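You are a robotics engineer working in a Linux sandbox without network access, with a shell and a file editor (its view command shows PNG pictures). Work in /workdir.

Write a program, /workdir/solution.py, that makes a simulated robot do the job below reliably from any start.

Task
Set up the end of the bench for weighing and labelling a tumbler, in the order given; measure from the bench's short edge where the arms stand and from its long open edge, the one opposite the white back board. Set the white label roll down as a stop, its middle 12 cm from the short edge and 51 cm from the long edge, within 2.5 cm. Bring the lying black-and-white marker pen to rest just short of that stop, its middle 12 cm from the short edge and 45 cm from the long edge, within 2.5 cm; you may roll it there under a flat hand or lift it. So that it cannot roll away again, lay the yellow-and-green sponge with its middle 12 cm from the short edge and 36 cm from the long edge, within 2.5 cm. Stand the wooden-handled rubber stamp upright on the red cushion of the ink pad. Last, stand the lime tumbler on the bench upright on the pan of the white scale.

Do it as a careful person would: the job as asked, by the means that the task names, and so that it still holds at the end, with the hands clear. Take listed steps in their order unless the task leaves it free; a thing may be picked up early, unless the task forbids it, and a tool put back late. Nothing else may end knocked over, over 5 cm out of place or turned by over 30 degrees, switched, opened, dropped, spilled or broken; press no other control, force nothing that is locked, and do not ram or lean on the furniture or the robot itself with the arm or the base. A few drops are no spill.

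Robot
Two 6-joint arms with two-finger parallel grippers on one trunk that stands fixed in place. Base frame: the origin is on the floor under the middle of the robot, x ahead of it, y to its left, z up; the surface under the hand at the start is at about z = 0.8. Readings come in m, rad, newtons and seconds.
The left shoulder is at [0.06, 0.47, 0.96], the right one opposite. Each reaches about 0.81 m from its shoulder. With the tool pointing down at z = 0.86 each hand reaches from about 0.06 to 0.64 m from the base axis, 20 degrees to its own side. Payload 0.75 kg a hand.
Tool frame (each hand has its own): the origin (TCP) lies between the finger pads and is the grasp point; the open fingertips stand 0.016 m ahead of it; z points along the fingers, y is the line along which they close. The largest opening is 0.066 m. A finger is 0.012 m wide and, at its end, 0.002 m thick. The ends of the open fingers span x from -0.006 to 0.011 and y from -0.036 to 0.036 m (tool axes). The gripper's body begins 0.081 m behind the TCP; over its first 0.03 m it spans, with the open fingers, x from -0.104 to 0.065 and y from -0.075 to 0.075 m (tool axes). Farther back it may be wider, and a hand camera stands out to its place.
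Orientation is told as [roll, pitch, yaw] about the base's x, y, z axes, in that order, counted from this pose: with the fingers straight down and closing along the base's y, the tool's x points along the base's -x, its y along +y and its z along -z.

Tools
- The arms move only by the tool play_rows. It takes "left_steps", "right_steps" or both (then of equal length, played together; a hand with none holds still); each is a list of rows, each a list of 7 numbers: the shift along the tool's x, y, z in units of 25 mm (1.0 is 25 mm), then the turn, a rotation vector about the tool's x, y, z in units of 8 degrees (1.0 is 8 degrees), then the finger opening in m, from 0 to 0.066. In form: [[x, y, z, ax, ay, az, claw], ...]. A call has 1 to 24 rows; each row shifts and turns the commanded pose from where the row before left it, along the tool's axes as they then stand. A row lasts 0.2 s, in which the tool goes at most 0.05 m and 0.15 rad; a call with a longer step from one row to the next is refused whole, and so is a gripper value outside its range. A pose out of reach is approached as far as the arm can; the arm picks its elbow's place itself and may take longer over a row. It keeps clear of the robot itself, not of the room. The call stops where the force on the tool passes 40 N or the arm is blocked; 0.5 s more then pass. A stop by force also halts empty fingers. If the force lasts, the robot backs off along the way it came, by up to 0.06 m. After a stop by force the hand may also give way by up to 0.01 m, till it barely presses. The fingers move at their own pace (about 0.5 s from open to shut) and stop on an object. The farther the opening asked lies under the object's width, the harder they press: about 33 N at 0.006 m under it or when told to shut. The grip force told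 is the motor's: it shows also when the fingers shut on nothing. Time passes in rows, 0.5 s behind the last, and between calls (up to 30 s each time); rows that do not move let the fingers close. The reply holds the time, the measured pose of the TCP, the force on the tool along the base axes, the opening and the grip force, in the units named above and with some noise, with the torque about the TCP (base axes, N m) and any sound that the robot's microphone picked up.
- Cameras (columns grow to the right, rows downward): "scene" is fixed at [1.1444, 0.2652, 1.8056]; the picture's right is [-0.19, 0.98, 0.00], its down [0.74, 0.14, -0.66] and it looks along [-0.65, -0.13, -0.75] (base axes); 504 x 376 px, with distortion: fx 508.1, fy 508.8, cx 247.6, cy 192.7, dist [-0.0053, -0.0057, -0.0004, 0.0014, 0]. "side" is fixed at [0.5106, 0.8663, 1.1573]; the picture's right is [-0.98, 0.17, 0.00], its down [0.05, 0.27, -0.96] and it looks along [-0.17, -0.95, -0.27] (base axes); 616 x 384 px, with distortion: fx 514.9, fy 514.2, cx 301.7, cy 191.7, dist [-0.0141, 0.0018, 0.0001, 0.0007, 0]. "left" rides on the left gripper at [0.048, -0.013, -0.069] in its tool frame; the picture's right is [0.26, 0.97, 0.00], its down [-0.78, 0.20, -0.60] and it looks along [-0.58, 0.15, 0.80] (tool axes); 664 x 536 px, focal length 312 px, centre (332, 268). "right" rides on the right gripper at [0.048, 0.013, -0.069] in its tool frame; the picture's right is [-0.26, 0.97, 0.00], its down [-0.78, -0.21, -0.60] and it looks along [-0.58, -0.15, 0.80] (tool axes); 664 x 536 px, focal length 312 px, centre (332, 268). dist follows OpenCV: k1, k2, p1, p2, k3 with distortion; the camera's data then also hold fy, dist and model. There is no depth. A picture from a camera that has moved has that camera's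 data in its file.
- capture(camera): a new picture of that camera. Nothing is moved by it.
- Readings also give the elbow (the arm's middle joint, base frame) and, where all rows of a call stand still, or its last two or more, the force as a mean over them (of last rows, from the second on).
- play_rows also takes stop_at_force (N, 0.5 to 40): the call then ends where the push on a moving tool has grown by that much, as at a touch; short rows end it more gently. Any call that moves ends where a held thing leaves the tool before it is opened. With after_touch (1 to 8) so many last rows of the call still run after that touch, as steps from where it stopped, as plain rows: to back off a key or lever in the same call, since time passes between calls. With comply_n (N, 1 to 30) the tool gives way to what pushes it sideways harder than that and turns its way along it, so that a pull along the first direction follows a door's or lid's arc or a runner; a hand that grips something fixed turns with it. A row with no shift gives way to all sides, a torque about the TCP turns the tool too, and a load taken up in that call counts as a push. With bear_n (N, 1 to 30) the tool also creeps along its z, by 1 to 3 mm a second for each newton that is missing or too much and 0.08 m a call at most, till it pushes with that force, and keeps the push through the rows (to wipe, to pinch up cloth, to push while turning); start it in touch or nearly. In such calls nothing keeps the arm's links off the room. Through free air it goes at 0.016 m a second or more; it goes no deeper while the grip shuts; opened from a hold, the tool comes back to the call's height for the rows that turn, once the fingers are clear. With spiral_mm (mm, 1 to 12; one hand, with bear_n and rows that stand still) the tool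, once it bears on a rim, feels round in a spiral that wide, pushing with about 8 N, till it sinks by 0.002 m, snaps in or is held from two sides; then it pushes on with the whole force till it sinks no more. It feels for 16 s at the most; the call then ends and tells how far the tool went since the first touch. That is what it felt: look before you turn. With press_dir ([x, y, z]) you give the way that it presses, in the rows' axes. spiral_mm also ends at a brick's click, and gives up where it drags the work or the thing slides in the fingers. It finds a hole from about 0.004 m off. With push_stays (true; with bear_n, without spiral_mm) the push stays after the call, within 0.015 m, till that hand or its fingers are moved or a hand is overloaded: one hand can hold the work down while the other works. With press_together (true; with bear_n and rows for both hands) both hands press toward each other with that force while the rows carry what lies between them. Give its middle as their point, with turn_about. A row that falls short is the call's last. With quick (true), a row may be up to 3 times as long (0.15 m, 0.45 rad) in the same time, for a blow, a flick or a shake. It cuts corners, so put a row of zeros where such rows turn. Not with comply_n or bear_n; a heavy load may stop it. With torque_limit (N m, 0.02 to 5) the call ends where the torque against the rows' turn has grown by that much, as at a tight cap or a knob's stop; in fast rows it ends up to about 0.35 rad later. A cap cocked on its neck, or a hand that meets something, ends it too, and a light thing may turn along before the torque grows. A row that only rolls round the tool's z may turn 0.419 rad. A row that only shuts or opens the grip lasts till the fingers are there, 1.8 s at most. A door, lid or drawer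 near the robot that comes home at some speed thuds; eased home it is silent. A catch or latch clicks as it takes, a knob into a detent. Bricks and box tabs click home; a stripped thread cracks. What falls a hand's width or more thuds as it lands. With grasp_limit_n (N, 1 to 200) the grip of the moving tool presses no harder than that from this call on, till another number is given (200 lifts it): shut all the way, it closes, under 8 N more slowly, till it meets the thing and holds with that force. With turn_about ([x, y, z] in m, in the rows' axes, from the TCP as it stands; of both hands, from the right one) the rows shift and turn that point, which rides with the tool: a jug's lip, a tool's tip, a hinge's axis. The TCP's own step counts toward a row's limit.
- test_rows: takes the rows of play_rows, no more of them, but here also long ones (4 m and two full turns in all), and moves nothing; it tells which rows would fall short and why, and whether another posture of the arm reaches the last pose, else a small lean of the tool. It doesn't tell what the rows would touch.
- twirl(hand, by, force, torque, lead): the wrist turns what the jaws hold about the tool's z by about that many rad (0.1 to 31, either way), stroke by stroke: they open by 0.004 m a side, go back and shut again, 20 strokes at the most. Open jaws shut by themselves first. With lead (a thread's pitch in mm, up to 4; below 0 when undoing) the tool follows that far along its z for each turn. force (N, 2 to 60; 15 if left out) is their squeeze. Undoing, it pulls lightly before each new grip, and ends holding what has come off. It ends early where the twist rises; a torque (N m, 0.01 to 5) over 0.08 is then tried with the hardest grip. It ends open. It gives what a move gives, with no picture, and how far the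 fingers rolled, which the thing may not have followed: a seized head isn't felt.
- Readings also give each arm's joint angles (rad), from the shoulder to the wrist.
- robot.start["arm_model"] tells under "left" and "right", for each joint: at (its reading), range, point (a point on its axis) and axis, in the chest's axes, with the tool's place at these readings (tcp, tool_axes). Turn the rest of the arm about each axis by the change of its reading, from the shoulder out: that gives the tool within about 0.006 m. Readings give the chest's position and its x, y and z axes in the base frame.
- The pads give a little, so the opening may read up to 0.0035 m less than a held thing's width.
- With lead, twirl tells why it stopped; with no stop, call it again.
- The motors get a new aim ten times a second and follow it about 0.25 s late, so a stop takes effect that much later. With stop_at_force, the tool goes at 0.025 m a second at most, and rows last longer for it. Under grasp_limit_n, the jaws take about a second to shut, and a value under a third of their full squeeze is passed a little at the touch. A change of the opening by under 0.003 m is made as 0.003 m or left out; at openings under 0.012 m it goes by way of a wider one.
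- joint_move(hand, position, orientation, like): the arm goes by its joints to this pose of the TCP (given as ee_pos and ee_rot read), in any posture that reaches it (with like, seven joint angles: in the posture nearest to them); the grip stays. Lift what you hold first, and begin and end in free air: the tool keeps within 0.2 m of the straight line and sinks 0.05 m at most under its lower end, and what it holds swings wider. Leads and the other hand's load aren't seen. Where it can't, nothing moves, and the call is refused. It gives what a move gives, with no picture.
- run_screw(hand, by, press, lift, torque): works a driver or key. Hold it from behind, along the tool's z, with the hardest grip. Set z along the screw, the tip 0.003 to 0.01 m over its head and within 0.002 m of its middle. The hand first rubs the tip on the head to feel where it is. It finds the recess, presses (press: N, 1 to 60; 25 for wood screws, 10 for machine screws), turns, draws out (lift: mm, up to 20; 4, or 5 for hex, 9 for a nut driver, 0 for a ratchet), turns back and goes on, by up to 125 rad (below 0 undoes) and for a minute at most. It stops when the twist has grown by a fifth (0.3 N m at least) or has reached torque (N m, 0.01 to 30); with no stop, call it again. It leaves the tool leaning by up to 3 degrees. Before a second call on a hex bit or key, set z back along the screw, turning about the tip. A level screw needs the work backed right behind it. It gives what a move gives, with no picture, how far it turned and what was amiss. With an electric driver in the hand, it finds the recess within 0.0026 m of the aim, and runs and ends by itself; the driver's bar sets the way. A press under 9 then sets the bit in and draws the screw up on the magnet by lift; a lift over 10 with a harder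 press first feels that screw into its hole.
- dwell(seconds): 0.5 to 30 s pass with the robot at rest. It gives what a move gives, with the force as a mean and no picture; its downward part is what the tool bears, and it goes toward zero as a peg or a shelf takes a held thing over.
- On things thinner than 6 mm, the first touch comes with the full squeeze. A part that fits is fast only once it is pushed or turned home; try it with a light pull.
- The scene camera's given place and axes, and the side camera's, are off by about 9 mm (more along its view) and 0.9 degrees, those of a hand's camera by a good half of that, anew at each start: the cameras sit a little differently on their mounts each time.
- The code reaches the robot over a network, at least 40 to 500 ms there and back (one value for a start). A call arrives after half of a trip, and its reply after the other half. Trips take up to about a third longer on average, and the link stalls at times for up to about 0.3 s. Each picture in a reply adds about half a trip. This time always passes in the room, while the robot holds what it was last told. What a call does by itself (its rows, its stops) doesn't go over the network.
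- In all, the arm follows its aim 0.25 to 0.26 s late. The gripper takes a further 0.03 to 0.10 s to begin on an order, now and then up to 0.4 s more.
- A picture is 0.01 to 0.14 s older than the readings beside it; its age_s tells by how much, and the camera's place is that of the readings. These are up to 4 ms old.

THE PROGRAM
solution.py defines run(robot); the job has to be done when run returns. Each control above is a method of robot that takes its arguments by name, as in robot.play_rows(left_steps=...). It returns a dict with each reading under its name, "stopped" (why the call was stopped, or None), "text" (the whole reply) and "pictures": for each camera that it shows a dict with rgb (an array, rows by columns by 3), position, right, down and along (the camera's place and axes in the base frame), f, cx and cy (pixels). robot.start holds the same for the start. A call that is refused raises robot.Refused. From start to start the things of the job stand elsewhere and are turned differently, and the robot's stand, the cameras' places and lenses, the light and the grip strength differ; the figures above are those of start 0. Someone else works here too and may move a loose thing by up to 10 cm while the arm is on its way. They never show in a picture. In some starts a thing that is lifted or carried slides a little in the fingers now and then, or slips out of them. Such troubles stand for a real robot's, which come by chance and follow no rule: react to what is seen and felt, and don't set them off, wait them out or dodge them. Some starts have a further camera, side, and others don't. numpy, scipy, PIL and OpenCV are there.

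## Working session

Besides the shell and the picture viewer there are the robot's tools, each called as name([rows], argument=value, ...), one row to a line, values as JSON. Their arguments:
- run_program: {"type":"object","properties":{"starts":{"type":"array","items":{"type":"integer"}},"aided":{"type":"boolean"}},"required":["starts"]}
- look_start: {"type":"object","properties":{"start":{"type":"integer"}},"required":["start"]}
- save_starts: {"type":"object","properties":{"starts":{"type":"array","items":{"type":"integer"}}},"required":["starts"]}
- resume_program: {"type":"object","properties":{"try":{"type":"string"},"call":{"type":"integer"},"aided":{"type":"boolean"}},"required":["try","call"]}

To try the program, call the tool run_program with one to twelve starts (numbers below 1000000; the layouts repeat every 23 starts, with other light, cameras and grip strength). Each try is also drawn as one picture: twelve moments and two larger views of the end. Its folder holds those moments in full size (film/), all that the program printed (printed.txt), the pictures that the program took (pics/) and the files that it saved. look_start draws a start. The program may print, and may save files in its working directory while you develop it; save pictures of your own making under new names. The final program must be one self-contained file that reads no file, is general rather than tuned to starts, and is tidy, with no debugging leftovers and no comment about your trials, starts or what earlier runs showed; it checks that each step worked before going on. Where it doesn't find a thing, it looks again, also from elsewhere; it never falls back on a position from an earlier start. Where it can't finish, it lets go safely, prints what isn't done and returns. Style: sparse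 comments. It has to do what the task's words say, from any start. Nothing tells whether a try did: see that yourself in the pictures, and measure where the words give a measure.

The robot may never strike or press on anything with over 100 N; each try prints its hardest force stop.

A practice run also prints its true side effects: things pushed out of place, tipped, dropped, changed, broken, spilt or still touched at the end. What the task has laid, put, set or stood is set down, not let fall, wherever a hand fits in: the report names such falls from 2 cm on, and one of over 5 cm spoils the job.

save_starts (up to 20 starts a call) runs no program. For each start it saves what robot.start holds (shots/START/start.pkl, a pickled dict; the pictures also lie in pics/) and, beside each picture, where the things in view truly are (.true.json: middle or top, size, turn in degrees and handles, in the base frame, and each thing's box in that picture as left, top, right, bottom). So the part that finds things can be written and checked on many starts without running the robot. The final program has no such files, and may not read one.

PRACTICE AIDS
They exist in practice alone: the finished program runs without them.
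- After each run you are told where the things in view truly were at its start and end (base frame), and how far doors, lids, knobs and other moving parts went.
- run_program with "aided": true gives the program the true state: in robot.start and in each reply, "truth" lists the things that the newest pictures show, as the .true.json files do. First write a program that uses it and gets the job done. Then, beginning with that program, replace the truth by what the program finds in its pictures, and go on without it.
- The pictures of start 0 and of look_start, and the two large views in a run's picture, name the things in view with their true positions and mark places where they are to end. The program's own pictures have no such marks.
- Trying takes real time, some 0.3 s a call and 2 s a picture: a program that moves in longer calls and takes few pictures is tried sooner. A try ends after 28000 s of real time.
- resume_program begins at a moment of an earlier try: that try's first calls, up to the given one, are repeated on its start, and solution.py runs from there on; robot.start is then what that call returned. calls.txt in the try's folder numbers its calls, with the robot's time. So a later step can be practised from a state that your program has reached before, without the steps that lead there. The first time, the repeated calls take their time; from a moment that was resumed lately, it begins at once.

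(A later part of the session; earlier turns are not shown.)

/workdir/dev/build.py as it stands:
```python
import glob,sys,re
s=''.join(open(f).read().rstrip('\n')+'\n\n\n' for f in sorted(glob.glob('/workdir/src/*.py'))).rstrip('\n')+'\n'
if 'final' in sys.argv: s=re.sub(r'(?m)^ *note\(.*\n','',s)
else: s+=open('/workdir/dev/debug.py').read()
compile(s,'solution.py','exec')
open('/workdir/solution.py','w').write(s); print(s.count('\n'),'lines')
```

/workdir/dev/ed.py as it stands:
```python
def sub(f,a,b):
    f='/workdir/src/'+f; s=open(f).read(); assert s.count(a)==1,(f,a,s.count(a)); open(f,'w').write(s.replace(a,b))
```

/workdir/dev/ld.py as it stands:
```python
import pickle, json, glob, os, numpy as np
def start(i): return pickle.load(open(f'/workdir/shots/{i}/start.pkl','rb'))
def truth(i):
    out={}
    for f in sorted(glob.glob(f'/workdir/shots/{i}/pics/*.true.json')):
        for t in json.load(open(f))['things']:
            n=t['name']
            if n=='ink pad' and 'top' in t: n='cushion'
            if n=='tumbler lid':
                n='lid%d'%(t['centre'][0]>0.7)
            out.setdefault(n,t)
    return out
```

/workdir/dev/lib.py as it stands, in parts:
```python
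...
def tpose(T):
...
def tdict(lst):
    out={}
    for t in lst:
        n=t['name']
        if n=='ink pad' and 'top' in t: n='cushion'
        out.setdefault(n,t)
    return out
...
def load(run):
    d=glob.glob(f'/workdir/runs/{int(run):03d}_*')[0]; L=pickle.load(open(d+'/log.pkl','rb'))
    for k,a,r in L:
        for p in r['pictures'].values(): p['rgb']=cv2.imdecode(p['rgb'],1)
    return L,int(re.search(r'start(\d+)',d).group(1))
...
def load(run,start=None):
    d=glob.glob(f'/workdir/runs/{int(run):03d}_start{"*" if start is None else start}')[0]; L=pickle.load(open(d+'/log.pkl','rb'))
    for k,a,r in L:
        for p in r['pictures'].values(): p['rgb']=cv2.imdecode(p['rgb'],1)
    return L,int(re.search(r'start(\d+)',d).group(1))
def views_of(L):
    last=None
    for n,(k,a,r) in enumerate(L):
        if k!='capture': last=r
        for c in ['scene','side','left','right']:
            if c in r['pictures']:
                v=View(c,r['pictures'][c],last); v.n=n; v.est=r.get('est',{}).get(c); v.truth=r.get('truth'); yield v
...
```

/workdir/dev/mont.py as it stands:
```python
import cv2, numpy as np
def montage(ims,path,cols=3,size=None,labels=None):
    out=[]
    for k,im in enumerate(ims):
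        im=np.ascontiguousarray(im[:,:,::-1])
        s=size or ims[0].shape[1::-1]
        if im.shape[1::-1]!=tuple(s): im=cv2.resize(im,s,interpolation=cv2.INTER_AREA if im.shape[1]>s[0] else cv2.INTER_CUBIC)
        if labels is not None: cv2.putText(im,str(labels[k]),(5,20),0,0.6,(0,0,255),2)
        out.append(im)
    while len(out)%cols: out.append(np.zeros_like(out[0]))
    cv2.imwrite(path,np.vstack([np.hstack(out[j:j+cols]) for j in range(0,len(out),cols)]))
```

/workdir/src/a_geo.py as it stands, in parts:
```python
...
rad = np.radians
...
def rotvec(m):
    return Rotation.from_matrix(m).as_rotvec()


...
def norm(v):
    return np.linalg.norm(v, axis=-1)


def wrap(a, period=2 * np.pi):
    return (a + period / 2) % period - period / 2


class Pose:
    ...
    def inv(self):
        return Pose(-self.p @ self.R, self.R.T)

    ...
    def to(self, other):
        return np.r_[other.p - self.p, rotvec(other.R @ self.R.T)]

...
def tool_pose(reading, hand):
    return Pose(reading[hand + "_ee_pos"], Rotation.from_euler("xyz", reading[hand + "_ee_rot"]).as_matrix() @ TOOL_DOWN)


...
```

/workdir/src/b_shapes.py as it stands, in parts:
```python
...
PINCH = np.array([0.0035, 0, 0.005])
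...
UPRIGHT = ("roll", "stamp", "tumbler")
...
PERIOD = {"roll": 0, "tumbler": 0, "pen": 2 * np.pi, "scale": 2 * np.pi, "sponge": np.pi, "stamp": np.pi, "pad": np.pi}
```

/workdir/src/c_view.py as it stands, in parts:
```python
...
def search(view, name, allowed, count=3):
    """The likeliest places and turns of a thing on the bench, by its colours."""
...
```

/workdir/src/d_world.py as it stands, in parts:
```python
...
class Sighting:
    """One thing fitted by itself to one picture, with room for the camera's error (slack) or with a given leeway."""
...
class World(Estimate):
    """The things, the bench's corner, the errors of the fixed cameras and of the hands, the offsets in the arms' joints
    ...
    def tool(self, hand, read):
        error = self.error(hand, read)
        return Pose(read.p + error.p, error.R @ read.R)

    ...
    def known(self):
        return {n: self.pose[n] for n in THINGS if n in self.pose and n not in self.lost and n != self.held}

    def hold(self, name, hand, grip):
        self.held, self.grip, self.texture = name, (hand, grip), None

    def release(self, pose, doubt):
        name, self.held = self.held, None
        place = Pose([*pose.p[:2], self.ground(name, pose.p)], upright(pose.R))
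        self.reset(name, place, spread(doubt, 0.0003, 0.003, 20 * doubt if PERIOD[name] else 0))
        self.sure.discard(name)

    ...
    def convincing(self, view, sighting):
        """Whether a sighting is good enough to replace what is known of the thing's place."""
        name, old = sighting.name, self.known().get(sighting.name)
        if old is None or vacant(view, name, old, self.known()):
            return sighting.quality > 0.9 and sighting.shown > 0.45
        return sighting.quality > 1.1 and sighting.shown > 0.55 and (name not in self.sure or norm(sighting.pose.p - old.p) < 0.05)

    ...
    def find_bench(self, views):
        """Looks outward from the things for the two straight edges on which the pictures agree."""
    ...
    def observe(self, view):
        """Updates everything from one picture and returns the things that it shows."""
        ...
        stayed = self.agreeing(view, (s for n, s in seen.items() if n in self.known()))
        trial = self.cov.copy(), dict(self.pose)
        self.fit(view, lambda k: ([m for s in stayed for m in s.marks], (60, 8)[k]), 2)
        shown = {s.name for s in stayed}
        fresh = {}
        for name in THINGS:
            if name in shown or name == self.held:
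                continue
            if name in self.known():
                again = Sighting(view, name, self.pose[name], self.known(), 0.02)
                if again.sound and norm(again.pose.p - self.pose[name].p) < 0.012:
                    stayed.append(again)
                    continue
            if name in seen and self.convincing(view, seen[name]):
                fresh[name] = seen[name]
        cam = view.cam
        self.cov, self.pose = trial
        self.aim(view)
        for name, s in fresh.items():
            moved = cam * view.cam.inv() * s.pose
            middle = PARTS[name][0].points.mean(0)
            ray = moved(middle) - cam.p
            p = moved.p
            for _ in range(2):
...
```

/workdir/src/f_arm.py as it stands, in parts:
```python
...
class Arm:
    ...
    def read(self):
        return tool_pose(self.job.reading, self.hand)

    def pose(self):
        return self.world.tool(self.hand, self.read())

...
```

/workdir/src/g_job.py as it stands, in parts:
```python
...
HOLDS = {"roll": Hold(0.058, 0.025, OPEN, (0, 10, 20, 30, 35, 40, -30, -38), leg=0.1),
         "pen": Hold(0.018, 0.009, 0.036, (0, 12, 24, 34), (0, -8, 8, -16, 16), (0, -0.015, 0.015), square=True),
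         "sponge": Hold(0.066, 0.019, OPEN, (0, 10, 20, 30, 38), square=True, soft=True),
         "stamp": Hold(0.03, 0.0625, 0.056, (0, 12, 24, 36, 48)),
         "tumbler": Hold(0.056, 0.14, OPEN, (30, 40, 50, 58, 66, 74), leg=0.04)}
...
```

```bash
cd /workdir && export OMP_NUM_THREADS=1 && ls dev; sed -n 1,40p runs/036_start126/notes.txt | grep look; cat > dev/t42.py <<'EOF'
exec(open('/workdir/dev/lib.py').read())
L,s=load(36,126)
W=World()
_note=note
def note(*a): pass
orig=World.sight
def sight(self,view,name,slack):
    r=orig(self,view,name,slack)
    if name=='stamp':
        old=self.known().get(name)
        t=Sighting(view,name,old,self.known(),slack) if old else None
        f=lambda s: s and (round(s.quality,2),round(s.support,2),round(s.shown,2),round(s.colour,2),round(np.degrees(s.pose.yaw)))
        print(view.n,view.name,'best',f(r),'tracked',f(t))
    return r
World.sight=sight
for v in views_of(L):
    if v.n>20 and v.n not in(111,112,118,120,126,129): continue
    W.observe(v)
    print('     ->',round(np.degrees(W.pose['stamp'].yaw)) if 'stamp' in W.pose else None)
EOF
python dev/t42.py
```

```text
a.png
b.png
boxfit.py
build.py
col.py
debug.py
ed.py
exits.pkl
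final_v1.py
fing.py
fr.py
fr2.py
gen1.py
gp.pkl
herr_17.pkl
herr_19.pkl
herr_20.pkl
herr_21.pkl
herr_22.pkl
herr_25.pkl
herr_27.pkl
herr_28.pkl
herr_33.pkl
herr_39.pkl
ld.py
left0.png
lib.py
mk.sh
mont.py
o1.pkl
o1.txt
o2.pkl
o2.txt
q1.pkl
q2.pkl
r_new.pkl
r_old.pkl
replay.py
right0.png
scene0.png
scene1.png
sh.py
side0.png
t1.py
t10.py
t11.py
t12.py
t13.py
t14.py
t15.py
t16.py
t17.py
t2.py
t20.py
t21.py
t22.py
t23.py
t3.py
t30.py
t31.py
t32.py
t33.py
t34.py
t35.py
t36.py
t37.py
t38.py
t39.py
t4.py
t40.py
t41.py
t5.py
t6.py
t7.py
t8.py
t9.py
tr.py
x1.py
x2.py
x3.py
x4.py
x5.py
x_sponge.py
  0   look scene SP1.4 PA1.4 TU1.4 SC1.3
  0   look side pa1.4 tu1.4 sc1.3
  0   look left sp1.4 tu1.4 sc1.2 PE1.3  [-1, 1, 1] [1.4, 2.1, -0.2]
  0   look right pe0.7 pa1.4 RO1.4  [2, -5, 0] [-2.4, -1.6, -1.9]
  2   look right ro1.4 pe1.2 pa1.4 tu1.4 ST1.0  [3, -8, 0] [-1.5, -1.9, -2.5]
  4   look right ro1.4 pe1.2 sp1.2 tu1.3 sc1.3 st0.8  [-2, -11, 2] [-2.7, -0.1, -2.8]
  6   look left sp1.3  [0, 0, 2] [0.3, 2.0, -0.0]
  8   look left sp1.3  [-4, 1, 4] [0.7, 2.1, 0.4]
 10   look left ro1.2 pe0.9 sp1.4 pa1.3 tu1.3 sc1.3  [1, -2, 5] [-2.0, 2.2, 0.9]
 11   look scene ro1.4 sp1.4 st0.8 pa1.4 tu1.4 sc1.3
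 12   look side tu1.1 sc1.3 pe0.8
 13   look scene ro1.4 sp1.4 pa1.4 tu1.4 sc1.3 st0.8
 14   look side ro1.0 tu1.1 sc1.3 pe0.8
 16   look right ro1.4 pe1.2 st1.0 pa1.4 tu1.3  [4, -8, 3] [-1.0, -1.9, -1.8]
 18   look right ro1.4 tu1.1 sc1.3  [3, -7, 0] [-2.2, -1.1, -1.0]
 20   look right ro1.2 sc1.3  [4, -6, -1] [-1.9, -0.8, -0.6]
 23   look right st0.9  [3, -5, -1] [-1.8, -0.7, -0.3]
 25   look right sc1.3 st0.7  [3, -6, 0] [-2.1, -0.9, -0.5]
 27   look scene sp1.4 st0.7 pa1.4 tu1.4 sc1.3
0 scene best None tracked None
     -> None
0 side best (np.float64(0.87), np.float64(0.7), np.float64(0.73), np.float64(0.69), 91) tracked None
     -> None
0 left best None tracked None
     -> None
0 right best None tracked None
     -> None
2 right best (np.float64(0.97), np.float64(0.62), np.float64(0.67), np.float64(0.92), 47) tracked None
     -> 42
4 right best (np.float64(1.16), np.float64(0.8), np.float64(0.73), np.float64(0.94), 81) tracked (np.float64(0.62), np.float64(0.45), np.float64(0.7), np.float64(0.54), 57)
     -> 43
6 left best None tracked (-0.4, 0.0, 0.0, -1.0, 43)
     -> 43
8 left best None tracked (-0.4, 0.0, 0.0, -1.0, 43)
     -> 43
10 left best (np.float64(0.9), np.float64(0.82), np.float64(0.76), np.float64(0.33), 88) tracked (np.float64(0.71), np.float64(0.78), np.float64(0.63), np.float64(0.05), 40)
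     -> 43
11 scene best (np.float64(0.83), np.float64(0.68), np.float64(0.48), np.float64(0.5), 43) tracked (np.float64(0.83), np.float64(0.68), np.float64(0.48), np.float64(0.5), 43)
     -> 42
12 side best None tracked (np.float64(0.27), np.float64(0.62), np.float64(0.17), np.float64(-0.26), 43)
     -> 42
13 scene best (np.float64(0.96), np.float64(0.67), np.float64(0.42), np.float64(0.99), 83) tracked (np.float64(0.76), np.float64(0.63), np.float64(0.44), np.float64(0.5), 44)
     -> 42
14 side best None tracked (np.float64(0.51), np.float64(0.85), np.float64(0.12), np.float64(0.06), 42)
     -> 42
16 right best (np.float64(0.99), np.float64(0.7), np.float64(0.63), np.float64(0.75), 46) tracked (np.float64(0.99), np.float64(0.7), np.float64(0.63), np.float64(0.75), 46)
     -> 42
18 right best (np.float64(1.13), np.float64(0.92), np.float64(0.67), np.float64(0.6), 82) tracked (np.float64(0.76), np.float64(0.51), np.float64(0.64), np.float64(0.67), 52)
     -> 82
20 right best (np.float64(1.1), np.float64(0.87), np.float64(0.73), np.float64(0.6), 84) tracked (np.float64(1.1), np.float64(0.87), np.float64(0.73), np.float64(0.6), 84)
     -> 82
111 right best (np.float64(1.08), np.float64(0.83), np.float64(0.69), np.float64(0.67), 83) tracked (np.float64(1.08), np.float64(0.83), np.float64(0.69), np.float64(0.67), 83)
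     -> 83
112 scene best (np.float64(1.03), np.float64(0.69), np.float64(0.47), np.float64(1.0), 84) tracked (np.float64(1.03), np.float64(0.69), np.float64(0.47), np.float64(1.0), 84)
     -> 83
118 right best (np.float64(1.3), np.float64(1.0), np.float64(0.71), np.float64(0.75), 83) tracked (np.float64(1.3), np.float64(1.0), np.float64(0.71), np.float64(0.75), 83)
     -> 83
120 right best (np.float64(0.95), np.float64(0.67), np.float64(0.72), np.float64(0.71), 83) tracked (np.float64(0.95), np.float64(0.67), np.float64(0.72), np.float64(0.71), 83)
     -> 83
126 right best (np.float64(1.3), np.float64(1.0), np.float64(0.73), np.float64(0.75), 83) tracked (np.float64(1.3), np.float64(1.0), np.float64(0.73), np.float64(0.75), 83)
     -> 83
129 right best (np.float64(1.16), np.float64(0.91), np.float64(0.71), np.float64(0.65), 83) tracked (np.float64(1.16), np.float64(0.91), np.float64(0.71), np.float64(0.65), 83)
     -> 83
```

```bash
cd /workdir && cat src/b_shapes.py; sed -n 100,190p src/c_view.py
```

```text
# ---------------------------------------------------------------- shapes

def disc(r, z, n=40, at=(0, 0)):
    a = np.arange(n) * 2 * np.pi / n
    return np.c_[at[0] + r * np.cos(a), at[1] + r * np.sin(a), np.full(n, z)]


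def plate(lx, ly, z, corner=0.001, at=(0, 0)):
    a = (np.arange(4)[:, None] + np.linspace(0, 1, 5)).ravel() * np.pi / 2
    sx, sy = np.repeat([1, -1, -1, 1], 5), np.repeat([1, 1, -1, -1], 5)
    return np.c_[at[0] + sx * (lx / 2 - corner) + corner * np.cos(a),
                 at[1] + sy * (ly / 2 - corner) + corner * np.sin(a), np.full(20, z)]


def lathe(*profile, n=40):
    return np.vstack([disc(r, z, n) for r, z in profile])


def rod(*profile):
    return lathe(*profile, n=24)[:, [2, 0, 1]] + [0, 0, 0.009]


def grid(xs, ys, z):
    return np.array([[x, y, z] for x in xs for y in ys], float)


def rim(lx, ly, z):
    return np.vstack([grid((-0.3 * lx, 0, 0.3 * lx), (-ly / 2, ly / 2), z), grid((-lx / 2, lx / 2), (-0.2 * ly, 0.2 * ly), z)])


class Part:
    """A convex piece of a thing whose outline shows as a step in one colour channel, wherever `clear` holds."""

    def __init__(self, points, channel, slack=0.0005, clear=lambda x, y, z: z > -1, weight=1.0):
        self.points, self.channel, self.slack, self.clear, self.weight = points, channel, slack, clear, weight
        self.planes = None
        if np.ptp(points, axis=0).min() > 1e-4:
            self.planes = np.unique(ConvexHull(points).equations.round(6), axis=0)


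def finger_cut(side, opening, back):
    """Corners of a finger's cross-section, so far back from its tip."""
    xs = (-0.0015 - 0.348 * back, 0.0085 + 0.205 * back)
    ys = np.array([0.0001 + 0.093 * back, 0.0018 + 0.424 * back]) + opening / 2
    return grid(xs, side * ys, TIP - back)


TIP = 0.0165
PINCH = np.array([0.0035, 0, 0.005])
BOARD_FROM_EDGE = 0.73

PARTS = {
    "roll": [Part(disc(0.0123, 0.044), "dark", 0.0003),
             Part(lathe((0.029, 0), (0.029, 0.044)), "light", clear=lambda x, y, z: z > 0.0435, weight=0.5)],
    "pen": [Part(rod((0.009, 0.0195), (0.009, 0.0655), (0.007, 0.0675)), "dark"),
            Part(rod((0.008, -0.0675), (0.008, -0.0585)), "dark", weight=0.6),
            Part(rod((0.0085, -0.0585), (0.0085, 0.0195)), "light", 0.001, weight=0.4)],
    "sponge": [Part(np.vstack([plate(0.0955, 0.0655, 0.0255, 0.009), plate(0.0955, 0.0655, 0.030, 0.009),
                               plate(0.094, 0.064, 0.0314, 0.009), plate(0.0915, 0.0615, 0.032, 0.007)]), "green"),
               Part(np.vstack([plate(0.092, 0.062, 0, 0.007), plate(0.096, 0.066, 0.002, 0.009),
                               plate(0.096, 0.066, 0.0245, 0.009)]), "yellow", 0.001, weight=0.3)],
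    "stamp": [Part(np.vstack([plate(0.061, 0.031, 0.0045, 0.003), plate(0.061, 0.031, 0.014, 0.003),
                              plate(0.057, 0.027, 0.0165, 0.002)]), "wood", clear=lambda x, y, z: (z > 0.01) | (abs(x) > 0.028)),
              Part(lathe((0.0072, 0.036), (0.0135, 0.054), (0.015, 0.060), (0.015, 0.065), (0.013, 0.071),
                         (0.008, 0.076), (0.001, 0.078), n=24), "wood"),
              Part(lathe((0.008, 0.017), (0.007, 0.036), n=16), "wood", weight=0.2)],
    "pad": [Part(plate(0.1015, 0.0635, 0.014, 0.002), "red", 0.001)],
    "tumbler": [Part(lathe((0.025, 0), (0.028, 0.004), (0.028, 0.195), (0.027, 0.198), (0.024, 0.2)), "lime")],
    "scale": [Part(np.vstack([plate(0.17, 0.22, 0.012, 0.02), plate(0.17, 0.22, 0.016, 0.02),
                              plate(0.166, 0.216, 0.018, 0.018)]), "light", 0.001),
              Part(disc(0.009, 0.02, 24, (-0.055, 0.086)), "dark", 0.001, weight=0.5),
              Part(plate(0.06, 0.024, 0.0183, at=(0, 0.086)), "dim", 0.001, weight=0.5)],
}
THINGS = tuple(PARTS)
UPRIGHT = ("roll", "stamp", "tumbler")

# For the coarse search: (colour class, wanted or not, points on or around the thing).
PROBES = {
    "roll": [("dark", 1, disc(0.005, 0.044, 4)), ("light", 1, disc(0.02, 0.044, 10))],
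    "pen": [("dark", 1, grid((0.027, 0.043, 0.06), (-0.003, 0.003), 0.009)),
            ("light", 1, grid((-0.045, -0.03, -0.01, 0.007), (0,), 0.012)),
            ("dark", -1, np.vstack([grid((0.03, 0.055), (-0.021, 0.021), 0.009), [[0.08, 0, 0.009]]]))],
    "sponge": [("green", 1, grid((-0.039, 0, 0.039), (-0.024, 0, 0.024), 0.03)), ("green", -1, rim(0.116, 0.086, 0.03))],
    "stamp": [("wood", 1, disc(0.008, 0.063, 4)), ("wood", 1, grid((-0.025, 0, 0.025), (-0.009, 0.009), 0.016)),
              ("wood", -1, disc(0.048, 0.016, 8))],
    "pad": [("red", 1, grid((-0.042, 0, 0.042), (-0.023, 0, 0.023), 0.014)), ("red", -1, rim(0.13, 0.092, 0.014))],
    "tumbler": [("lime", 1, lathe((0.02, 0.008), (0.02, 0.07), n=6)), ("lime", 1, lathe((0.02, 0.13), (0.02, 0.192), n=6))],
    "scale": [("inset", 1, grid((-0.024, -0.012, 0, 0.012, 0.024), (0.08, 0.092), 0.018)),
              ("inset", 1, disc(0.004, 0.018, 4, (-0.055, 0.086))),
              ("inset", -1, np.vstack([grid((-0.075, -0.038, 0.04, 0.06), (0.086,), 0.018), grid((-0.055, 0), (0.065,), 0.018)])),
              ("inset", -1, grid((-0.035, -0.015, 0.005, 0.025), (0.104,), 0.018)),
              ("light", 1, grid((-0.07, 0, 0.07), (-0.07, -0.02, 0.04), 0.018))],
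}
PERIOD = {"roll": 0, "tumbler": 0, "pen": 2 * np.pi, "scale": 2 * np.pi, "sponge": np.pi, "stamp": np.pi, "pad": np.pi}


        points, uv, depth = points[front], uv[front], depth[front]
        a = cv2.convexHull(np.float32(uv), returnPoints=False).ravel()
        b = np.roll(a, -1)
        length = norm(points[b] - points[a]).clip(1e-9)
        length = np.minimum(length, norm(uv[b] - uv[a]) * depth[a] / self.f[0] + 1e-9)
        run = np.r_[0, np.cumsum(length)]
        n = int(np.clip(run[-1] * self.f[0] / np.median(depth) / step, 10, most))
        at = (np.arange(n) + 0.5) / n * run[-1]
        k = np.searchsorted(run, at) - 1
        t = ((at - run[k]) / length[k])[:, None]
        along = uv[b[k]] - uv[a[k]]
        normal = along[:, ::-1] * [1, -1] / norm(along).clip(1e-9)[:, None]
        normal *= np.sign(((uv[a[k]] - uv.mean(0)) * normal).sum(1))[:, None]
        return points[a[k]] * (1 - t) + points[b[k]] * t, normal

    def edges(self, key, uv, normal, reach, spread=1.0):
        """Where the channel steps down along each normal: the pixels, and which of them were found."""
        half = int(np.ceil(2 * reach.max())) + 6
        s = np.arange(-half, half + 1) * 0.5
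        line = uv[:, None] + s[None, :, None] * normal[:, None]
        side = (normal[:, ::-1] * [1, -1])[:, None] * spread
        offsets = (-1, 0, 1) if spread < 2 else np.linspace(-1, 1, 9)
        profile = np.mean([self.sample(self.channel(key), line + k * side) for k in offsets], 0)
        slope = profile[:, 3:-5] - profile[:, 5:-3]
        step = profile[:, :-8] - profile[:, 8:]
        if key == "any":
            slope, step = np.abs(slope), np.abs(step)
        free = self.free(line)
        s = s[4:-4]
        good = (step > CHANNELS[key][1]) & free[:, :-8] & free[:, 8:] & (np.abs(s) <= reach[:, None])
        good[:, 1:-1] &= (slope[:, 1:-1] >= slope[:, :-2]) & (slope[:, 1:-1] > slope[:, 2:])
        merit = np.where(good, slope * np.exp(-0.7 * (s / reach[:, None]) ** 2), 0)[:, 1:-1]
        k, i = merit.argmax(1) + 1, np.arange(len(uv))
        lo, mid, hi = slope[i, k - 1], slope[i, k], slope[i, k + 1]
        fine = np.clip(0.5 * (hi - lo) / np.maximum(2 * mid - lo - hi, 1e-6), -0.5, 0.5)
        return uv + (s[k] + 0.5 * fine)[:, None] * normal, merit.max(1) > 0

    def pull(self, points, normal):
        """How a pixel moves along its normal as its point moves in the room."""
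        q = (points - self.cam.p) @ self.cam.R
        n = normal * self.f / q[:, 2:]
        return np.c_[n, -(n * q[:, :2]).sum(1) / q[:, 2]] @ self.cam.R.T


CELL = 0.003
AREA = np.array([[0.15, -0.62], [0.93, 0.52]])


def search(view, name, allowed, count=3):
    """The likeliest places and turns of a thing on the bench, by its colours."""
    xs, ys = (np.arange(AREA[0, k], AREA[1, k], CELL) for k in (0, 1))
    pad = 45
    maps = {}

    def flat(key, z):
        if (key, z) not in maps:
            floor = np.stack(np.broadcast_arrays(xs[:, None], ys[None], TOP + z), -1)
            uv, depth = view.project(floor)
            maps[key, z] = np.pad(view.sample(view.colour_class(key), uv) * (depth > 0.02), pad)
        return maps[key, z]

    key, _, points = PROBES[name][0]
    inside = allowed(np.stack(np.broadcast_arrays(xs[:, None], ys[None], TOP), -1))
    seen = np.argwhere((flat(key, round(points[0, 2], 3))[pad:-pad, pad:-pad] > 0) & inside)
    if len(seen) < 4:
        return []
    reach = int(norm(points[0, :2]) / CELL) + 12
    i0, j0 = np.maximum(seen.min(0) - reach, 0)
    i1, j1 = np.minimum(seen.max(0) + reach, [len(xs), len(ys)])
    period = PERIOD[name]
    turns = np.arange(0, period, rad(7.5 if period > 4 else 12)) if period else [0.0]
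    best, best_turn = np.full((i1 - i0, j1 - j0), -9, np.float32), np.zeros((i1 - i0, j1 - j0), np.float32)
    for turn in turns:
        scores = []
        for key, sign, points in PROBES[name]:
            total = np.zeros_like(best)
            for (di, dj), z in zip(np.rint(points @ rot_z(turn).T / CELL).astype(int)[:, :2] + pad, points[:, 2]):
                total += flat(key, round(z, 3))[i0 + di:i1 + di, j0 + dj:j1 + dj]
            scores.append(total * np.float32(sign / len(points)))
        score = 0.5 * (np.minimum.reduce(scores) + sum(scores) / len(scores))
        best_turn[score > best] = turn
        best = np.maximum(best, score)
    best = cv2.GaussianBlur(best, (0, 0), 0.8) * inside[i0:i1, j0:j1]
    found = []
    while len(found) < count and best.max() > 0.12:
        i, j = np.unravel_index(best.argmax(), best.shape)
        found.append((float(best[i, j]), Pose([xs[i0 + i], ys[j0 + j], TOP], rot_z(best_turn[i, j]))))
        cv2.circle(best, (int(j), int(i)), 10, -9, -1)
    return found
```

```bash
cd /workdir && for f in replay t37 t38 t39; do echo "== $f"; cat dev/$f.py; done; cat dev/debug.py; ls runs | awk -F_ '{print $1}' | uniq -c | tail -12
```

```text
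== replay
# replays a logged run against the present sources until the calls differ
import sys,resource,time; sys.path.insert(0,'/workdir/dev')
exec(open('/workdir/dev/lib.py').read())
L,s=load(sys.argv[1],sys.argv[2]); upto=int(sys.argv[3])
class Done(Exception): pass
class Fake:
    class Refused(Exception): pass
    def __init__(s): s.start=L[0][2]; s.n=0
    def __getattr__(s,k):
        def f(**a):
            s.n+=1
            print('   call',s.n,k,'rss %d MB'%(resource.getrusage(0).ru_maxrss/1024),'cpu %.1f'%time.process_time())
            if s.n>upto or L[s.n][0]!=k: raise Done
            return L[s.n][2]
        return f
job=Job(Fake())
try: job.work()
except Done: pass
== t37
# replays the estimator on logged runs; reports what in_fingers says about held things
exec(open('/workdir/dev/lib.py').read())
def note(*a): pass
variant=sys.argv[1]
if variant=='old': PARTS['stamp'][0].clear=lambda x,y,z: z>-1
out=[]
for run in sys.argv[2:]:
  for d in sorted(glob.glob(f'/workdir/runs/{int(run):03d}_*')):
    st=re.search(r'start(\d+)',d).group(1); L,i=load(run,st); W=World(); views=[]; T={}; lastn=0; grip=None
    if run=='28': pass
    for v in views_of(L):
        T.update(tdict(v.truth or []))
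        if v.est is None: continue
        held=v.est[2]
        if 'bench' in v.est[0] and 'bench' not in W.pose: W.find_bench(views)
        def reading(test):
            return [r for k,a,r in L[lastn:v.n] if k=='play_rows' and test(a,r)]
        if W.held and not held:
            h=W.grip[0]; rs=reading(lambda a,r: r[h+'_gripper_force']>1.5) or [v.reading]
            W.release(W.tool(h,tool_pose(rs[-1],h))*grip,0.005)
        if held and not W.held:
            h=v.name; rs=reading(lambda a,r: r[h+'_gripper_force']>1.5)
            grip=W.tool(h,tool_pose(rs[0],h)).inv()*W.pose[held]; grip.p[1]-=grip([0,0,HOLDS[held].height])[1]
            W.held,W.grip=held,(h,grip); W.sure.discard(held); first=True
            if held=='stamp':
                e=rot_z(np.radians(T['rubber stamp']['yaw'])).T@(-tool_pose(rs[0],h).R[:,0]*0.05-tool_pose(rs[0],h).R[:,2]*0.07); label=e[1]<-0.02
            else: label=False
        W.observe(v); lastn=v.n
        if 'bench' not in W.pose: views.append(v)
        if W.held in UPRIGHT and v.name==W.grip[0]:
            c=W.grip[1]*grip.inv(); m=1000*(c(PINCH)-PINCH); a=np.degrees(rotvec(c.R))
            out.append((W.held,int(run),int(st),v.n,first,bool(label),*m.round(1),*a.round(1),T[TN[W.held]].get('tilt'))); first=False
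            if norm(m)>6 or norm(a)>6.5: grip=W.grip[1]
    pickle.dump(out,open(f'/workdir/dev/r_{variant}.pkl','wb'))
== t38
import pickle,sys,numpy as np
np.set_printoptions(precision=1,suppress=True,linewidth=160)
for v in sys.argv[1:]:
    R=pickle.load(open(f'/workdir/dev/r_{v}.pkl','rb')); print(v)
    for name,lab in (('stamp',True),('stamp',False),('tumbler',False),('roll',False)):
        A=np.array([r[6:12] for r in R if r[0]==name and r[5]==lab],float)
        if len(A): print(' ',name,lab,len(A),'median',np.median(A,0),'90%',np.percentile(np.abs(A),90,axis=0))
    for r in R:
        if np.linalg.norm(r[6:9])>6 or np.linalg.norm(r[9:12])>6.5: print('    ',*r)
== t39
# true motion of held things relative to the read hand pose, per call; lists real slides
exec(open('/workdir/dev/lib.py').read())
for d in sorted(glob.glob('/workdir/runs/0[12]*_start*'))+sorted(glob.glob('/workdir/runs/030_start*')):
    try: L=pickle.load(open(d+'/log.pkl','rb')); N=open(d+'/notes.txt').read().split('\n')
    except Exception: continue
    if not L[0][2].get('truth'): continue
    prev={}
    for n,(k,a,r) in enumerate(L):
        if k=='capture': continue
        T=tdict(r.get('truth') or [])
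        for h in HANDS:
            for name in UPRIGHT:
                t=T.get(TN[name])
                if t is None or r[h+'_gripper_force']<10: prev.pop((h,name),None); continue
                rel=tool_pose(r,h).inv()(t['centre'])
                if norm(rel)>0.075: continue
                if (h,name) in prev and norm(rel-prev[h,name][0])>0.006 and t['centre'][2]>{'roll':0.83,'stamp':0.858,'tumbler':0.92}[name]:
                    nxt=next((l for l in N if l.strip() and int(l.split()[0])>=n and ' held ' in l),'') if N else ''
                    print(d[-13:],n,name,(1000*(rel-prev[h,name][0])).round(),'tilt',t.get('tilt'),'stop',(r.get('stopped') or L[n-1][2].get('stopped') or '')[:22],'|',nxt.strip()[-50:])
                prev[h,name]=(rel,)


# ---- development only
import pickle, time, traceback
_run = run
class _Spy:
    def __init__(s, robot):
        s.r=robot; s.start=robot.start; s.Refused=robot.Refused; s.log=[('start',{},s.slim(robot.start))]; s.n=0
    def slim(s, r):
        r=dict(r); r['pictures']={c:{k:(v if k!='rgb' else cv2.imencode('.png',np.ascontiguousarray(v))[1]) for k,v in p.items()} for c,p in r.get('pictures',{}).items()}
        return r
    def __getattr__(s, k):
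        def f(**a):
            r=getattr(s.r,k)(**a); s.n+=1; s.log.append((k,a,s.slim(r))); return r
        return f
_notes=[]
def note(*a):
    t=' '.join(str(np.round(x,4).tolist()) if isinstance(x,(np.ndarray,float,np.floating)) else str(x) for x in a)
    _notes.append('%3d %s'%(_spy.n,t))
    if t.split()[0] in ('MISHAP','DRAW_IN','FIND','REFUGE','HANGING','RIGHTING'): print(_notes[-1][:110])
_observe=World.observe
def _obs(W,v):
    seen=_observe(W,v)
    if v.name in HANDS: _notes[-1]+='  %s %s'%(np.round(1000*W.pose[v.name].p).astype(int).tolist(),np.round(np.degrees(rotvec(W.pose[v.name].R)),1).tolist())
    _spy.log[-1][2].setdefault('est',{})[v.name]=({n:(p.p,p.R) for n,p in W.pose.items()},(v.cam.p,v.cam.R),W.held,set(W.lost))
    return seen
World.observe=_obs
def run(robot):
    global _spy
    _spy=_Spy(robot); t0=time.process_time()
    try: _run(_spy)
    except Exception: note(traceback.format_exc()); print(traceback.format_exc()[-600:])
    finally:
        print('calls',_spy.n,'pictures',sum(l[0]=='capture' for l in _spy.log),'cpu %.0f'%(time.process_time()-t0))
        pickle.dump(_spy.log,open('log.pkl','wb')); open('notes.txt','w').write('\n'.join(_notes)+'\n')
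      1 025
      1 026
     12 027
      8 028
     12 029
      2 030
     10 031
      1 032
      1 033
     10 034
      1 035
     12 036
```

```bash
cd /workdir && export OMP_NUM_THREADS=1 OPENBLAS_NUM_THREADS=1 && python - <<'EOF'
exec(open('dev/ed.py').read())
sub('d_world.py','''            if name in self.known():
                again = Sighting(view, name, self.pose[name], self.known(), 0.02)
                if again.sound and norm(again.pose.p - self.pose[name].p) < 0.012:
                    stayed.append(again)
                    continue
            if name in seen and self.convincing(view, seen[name]):
                fresh[name] = seen[name]
''','''            rival = seen[name].quality if name in seen and self.convincing(view, seen[name]) else 0
            if name in self.known():
                again = Sighting(view, name, self.pose[name], self.known(), 0.02)
                if again.sound and norm(again.pose.p - self.pose[name].p) < 0.012 and again.quality > rival - 0.25:
                    stayed.append(again)
                    continue
                note("  rival", *([name, again.quality, rival, self.pose[name].to(seen[name].pose)] if rival and again.sound and norm(again.pose.p - self.pose[name].p) < 0.012 else []))
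            if rival:
                fresh[name] = seen[name]
''')
EOF
cat > dev/t43.py <<'EOF'
# replays the estimator on logged runs; reports the rival rule and big errors
exec(open('/workdir/dev/lib.py').read())
fired=[]
def note(*a):
    if a[0]=='  rival' and len(a)>1: fired.append(a[1:])
for run in sys.argv[1:]:
  for d in sorted(glob.glob(f'/workdir/runs/{int(run):03d}_*')):
    st=re.search(r'start(\d+)',d).group(1); L,i=load(run,st); W=World(); views=[]; T={}; lastn=0; grip=None; bad={}
    for v in views_of(L):
        T.update(tdict(v.truth or []))
        if v.est is None: continue
        held=v.est[2]
        if 'bench' in v.est[0] and 'bench' not in W.pose: W.find_bench(views)
        def reading(test):
            return [r for k,a,r in L[lastn:v.n] if k=='play_rows' and test(a,r)]
        if W.held and not held:
            h=W.grip[0]; rs=reading(lambda a,r: r[h+'_gripper_force']>1.5) or [v.reading]
            W.release(W.tool(h,tool_pose(rs[-1],h))*grip,0.005)
        if held and not W.held:
            h=v.name; rs=reading(lambda a,r: r[h+'_gripper_force']>1.5)
            grip=W.tool(h,tool_pose(rs[0],h)).inv()*W.pose[held]; grip.p[1]-=grip([0,0,HOLDS[held].height])[1]
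            W.hold(held,h,grip); W.sure.discard(held)
        before=dict(W.pose); fired.clear()
        W.observe(v); lastn=v.n
        if 'bench' not in W.pose: views.append(v)
        if W.held in UPRIGHT and v.name==W.grip[0]:
            c=W.grip[1]*grip.inv()
            if norm(c(PINCH)-PINCH)>0.006 or norm(rotvec(c.R))>rad(6.5): grip=W.grip[1]
        P=tpose(T)
        def err(p,n): return (round(1000*norm((p.p-P[n].p)[:2])), round(np.degrees(wrap(p.yaw-P[n].yaw,np.pi))) if PERIOD[n] else 0)
        for f in fired:
            print(run,st,v.n,v.name,f[0],'again %.2f rival %.2f'%f[1:3],'before',err(before[f[0]],f[0]),'after',err(W.pose[f[0]],f[0]),flush=True)
        for n,p in W.known().items():
            if n in P and n in W.sure and 'bench' in W.pose:
                e=err(p,n)
                if e[0]>25 or abs(e[1])>12: bad.setdefault(n,[]).append((v.n,e))
    print(run,st,'done',{n:(len(b),b[0],b[-1]) for n,b in bad.items()},flush=True)
EOF
(timeout 570 python dev/t43.py 36 > dev/o1.txt 2>&1 &) ; timeout 570 python dev/t43.py 34 31 > dev/o2.txt 2>&1; cat dev/o1.txt dev/o2.txt
```

```text
36 117 done {}
36 124 done {'sponge': (28, (91, (5, 90)), (152, (4, 90)))}
36 125 done {'sponge': (29, (90, (2, 90)), (154, (1, -90)))}
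36 126 4 right stamp again 0.77 rival 1.16 before (7, -41) after (7, -2)
36 126 done {'pen': (5, (44, (103, -2)), (48, (103, -2))), 'sponge': (46, (103, (7, 90)), (190, (6, 90)))}
36 127 done {'sponge': (29, (86, (5, 90)), (145, (4, 90)))}
36 128 done {'sponge': (37, (90, (8, -90)), (172, (6, -90)))}
36 129 done {'sponge': (28, (84, (1, -90)), (148, (0, -90)))}
36 130 done {}
36 131 done {'sponge': (29, (95, (3, 90)), (158, (2, -90)))}
36 132 done {'sponge': (29, (88, (4, 89)), (154, (3, 90)))}
36 133 done {'sponge': (29, (95, (2, -90)), (158, (2, -90)))}
36 134 done {'sponge': (29, (87, (3, 90)), (152, (3, 90)))}
34 115 done {}
34 117 done {'sponge': (29, (90, (2, -90)), (156, (2, -89)))}
34 118 done {'sponge': (29, (91, (6, -90)), (151, (5, -90)))}
34 119 done {'roll': (5, (18, (66, 0)), (22, (66, 0))), 'sponge': (29, (94, (7, -89)), (157, (7, -90)))}
34 120 done {'sponge': (29, (85, (6, -90)), (151, (5, -90)))}
34 121 done {'sponge': (29, (77, (2, 89)), (144, (3, 89)))}
34 122 done {'sponge': (30, (92, (4, -90)), (159, (3, -90)))}
34 123 done {'pen': (1, (40, (98, -1)), (40, (98, -1))), 'sponge': (29, (92, (3, 90)), (155, (2, 90)))}
34 33 done {'sponge': (29, (92, (2, -90)), (156, (1, -90)))}
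34 74 done {'sponge': (29, (90, (3, -90)), (157, (3, -90)))}
31 104 done {'sponge': (29, (83, (2, -90)), (149, (3, -90)))}
31 111 done {'sponge': (29, (115, (5, -90)), (181, (5, -90)))}
31 112 done {}
31 113 done {'sponge': (36, (92, (4, -90)), (178, (4, -89)))}
31 114 done {'sponge': (30, (82, (10, 90)), (149, (8, -90)))}
31 115 done {'sponge': (15, (102, (6, 90)), (134, (5, 90)))}
31 116 done {'sponge': (29, (115, (5, 90)), (181, (4, 90)))}
31 117 done {}
31 87 done {'sponge': (29, (89, (3, 89)), (156, (4, 89)))}
31 88 done {'sponge': (36, (104, (6, -90)), (192, (5, -90)))}
```

```bash
cd /workdir && export OMP_NUM_THREADS=1 && python - <<'EOF'
exec(open('dev/ed.py').read())
sub('d_world.py','''                note("  rival", *([name, again.quality, rival, self.pose[name].to(seen[name].pose)] if rival and again.sound and norm(again.pose.p - self.pose[name].p) < 0.012 else []))\n''','')
exec(open('/workdir/dev/lib.py').read())
L,s=load(36,124)
for n in (0,80,91,152):
    print(n,[t for t in L[n][2].get('truth',[]) if 'sponge' in t['name']][:2])
EOF
python dev/build.py
```

```text
0 [{'name': 'sponge', 'centre': [0.352, 0.114, 0.816], 'corners': [[0.397, 0.084, 0.829], [0.397, 0.144, 0.803], [0.307, 0.144, 0.803], [0.307, 0.084, 0.803]], 'top_z': 0.832}]
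80 [{'name': 'sponge', 'centre': [0.351, 0.109, 0.838], 'corners': [[0.395, 0.078, 0.826], [0.396, 0.139, 0.826], [0.309, 0.141, 0.825], [0.307, 0.08, 0.85]], 'top_z': 0.854}]
91 [{'name': 'sponge', 'centre': [0.349, -0.011, 0.816], 'corners': [[0.399, 0.008, 0.829], [0.312, 0.028, 0.803], [0.299, -0.031, 0.817], [0.386, -0.051, 0.829]], 'top_z': 0.832}]
152 [{'name': 'sponge', 'centre': [0.349, -0.011, 0.816], 'corners': [[0.399, 0.008, 0.829], [0.312, 0.028, 0.803], [0.299, -0.031, 0.817], [0.386, -0.051, 0.829]], 'top_z': 0.832}]
1822 lines
```

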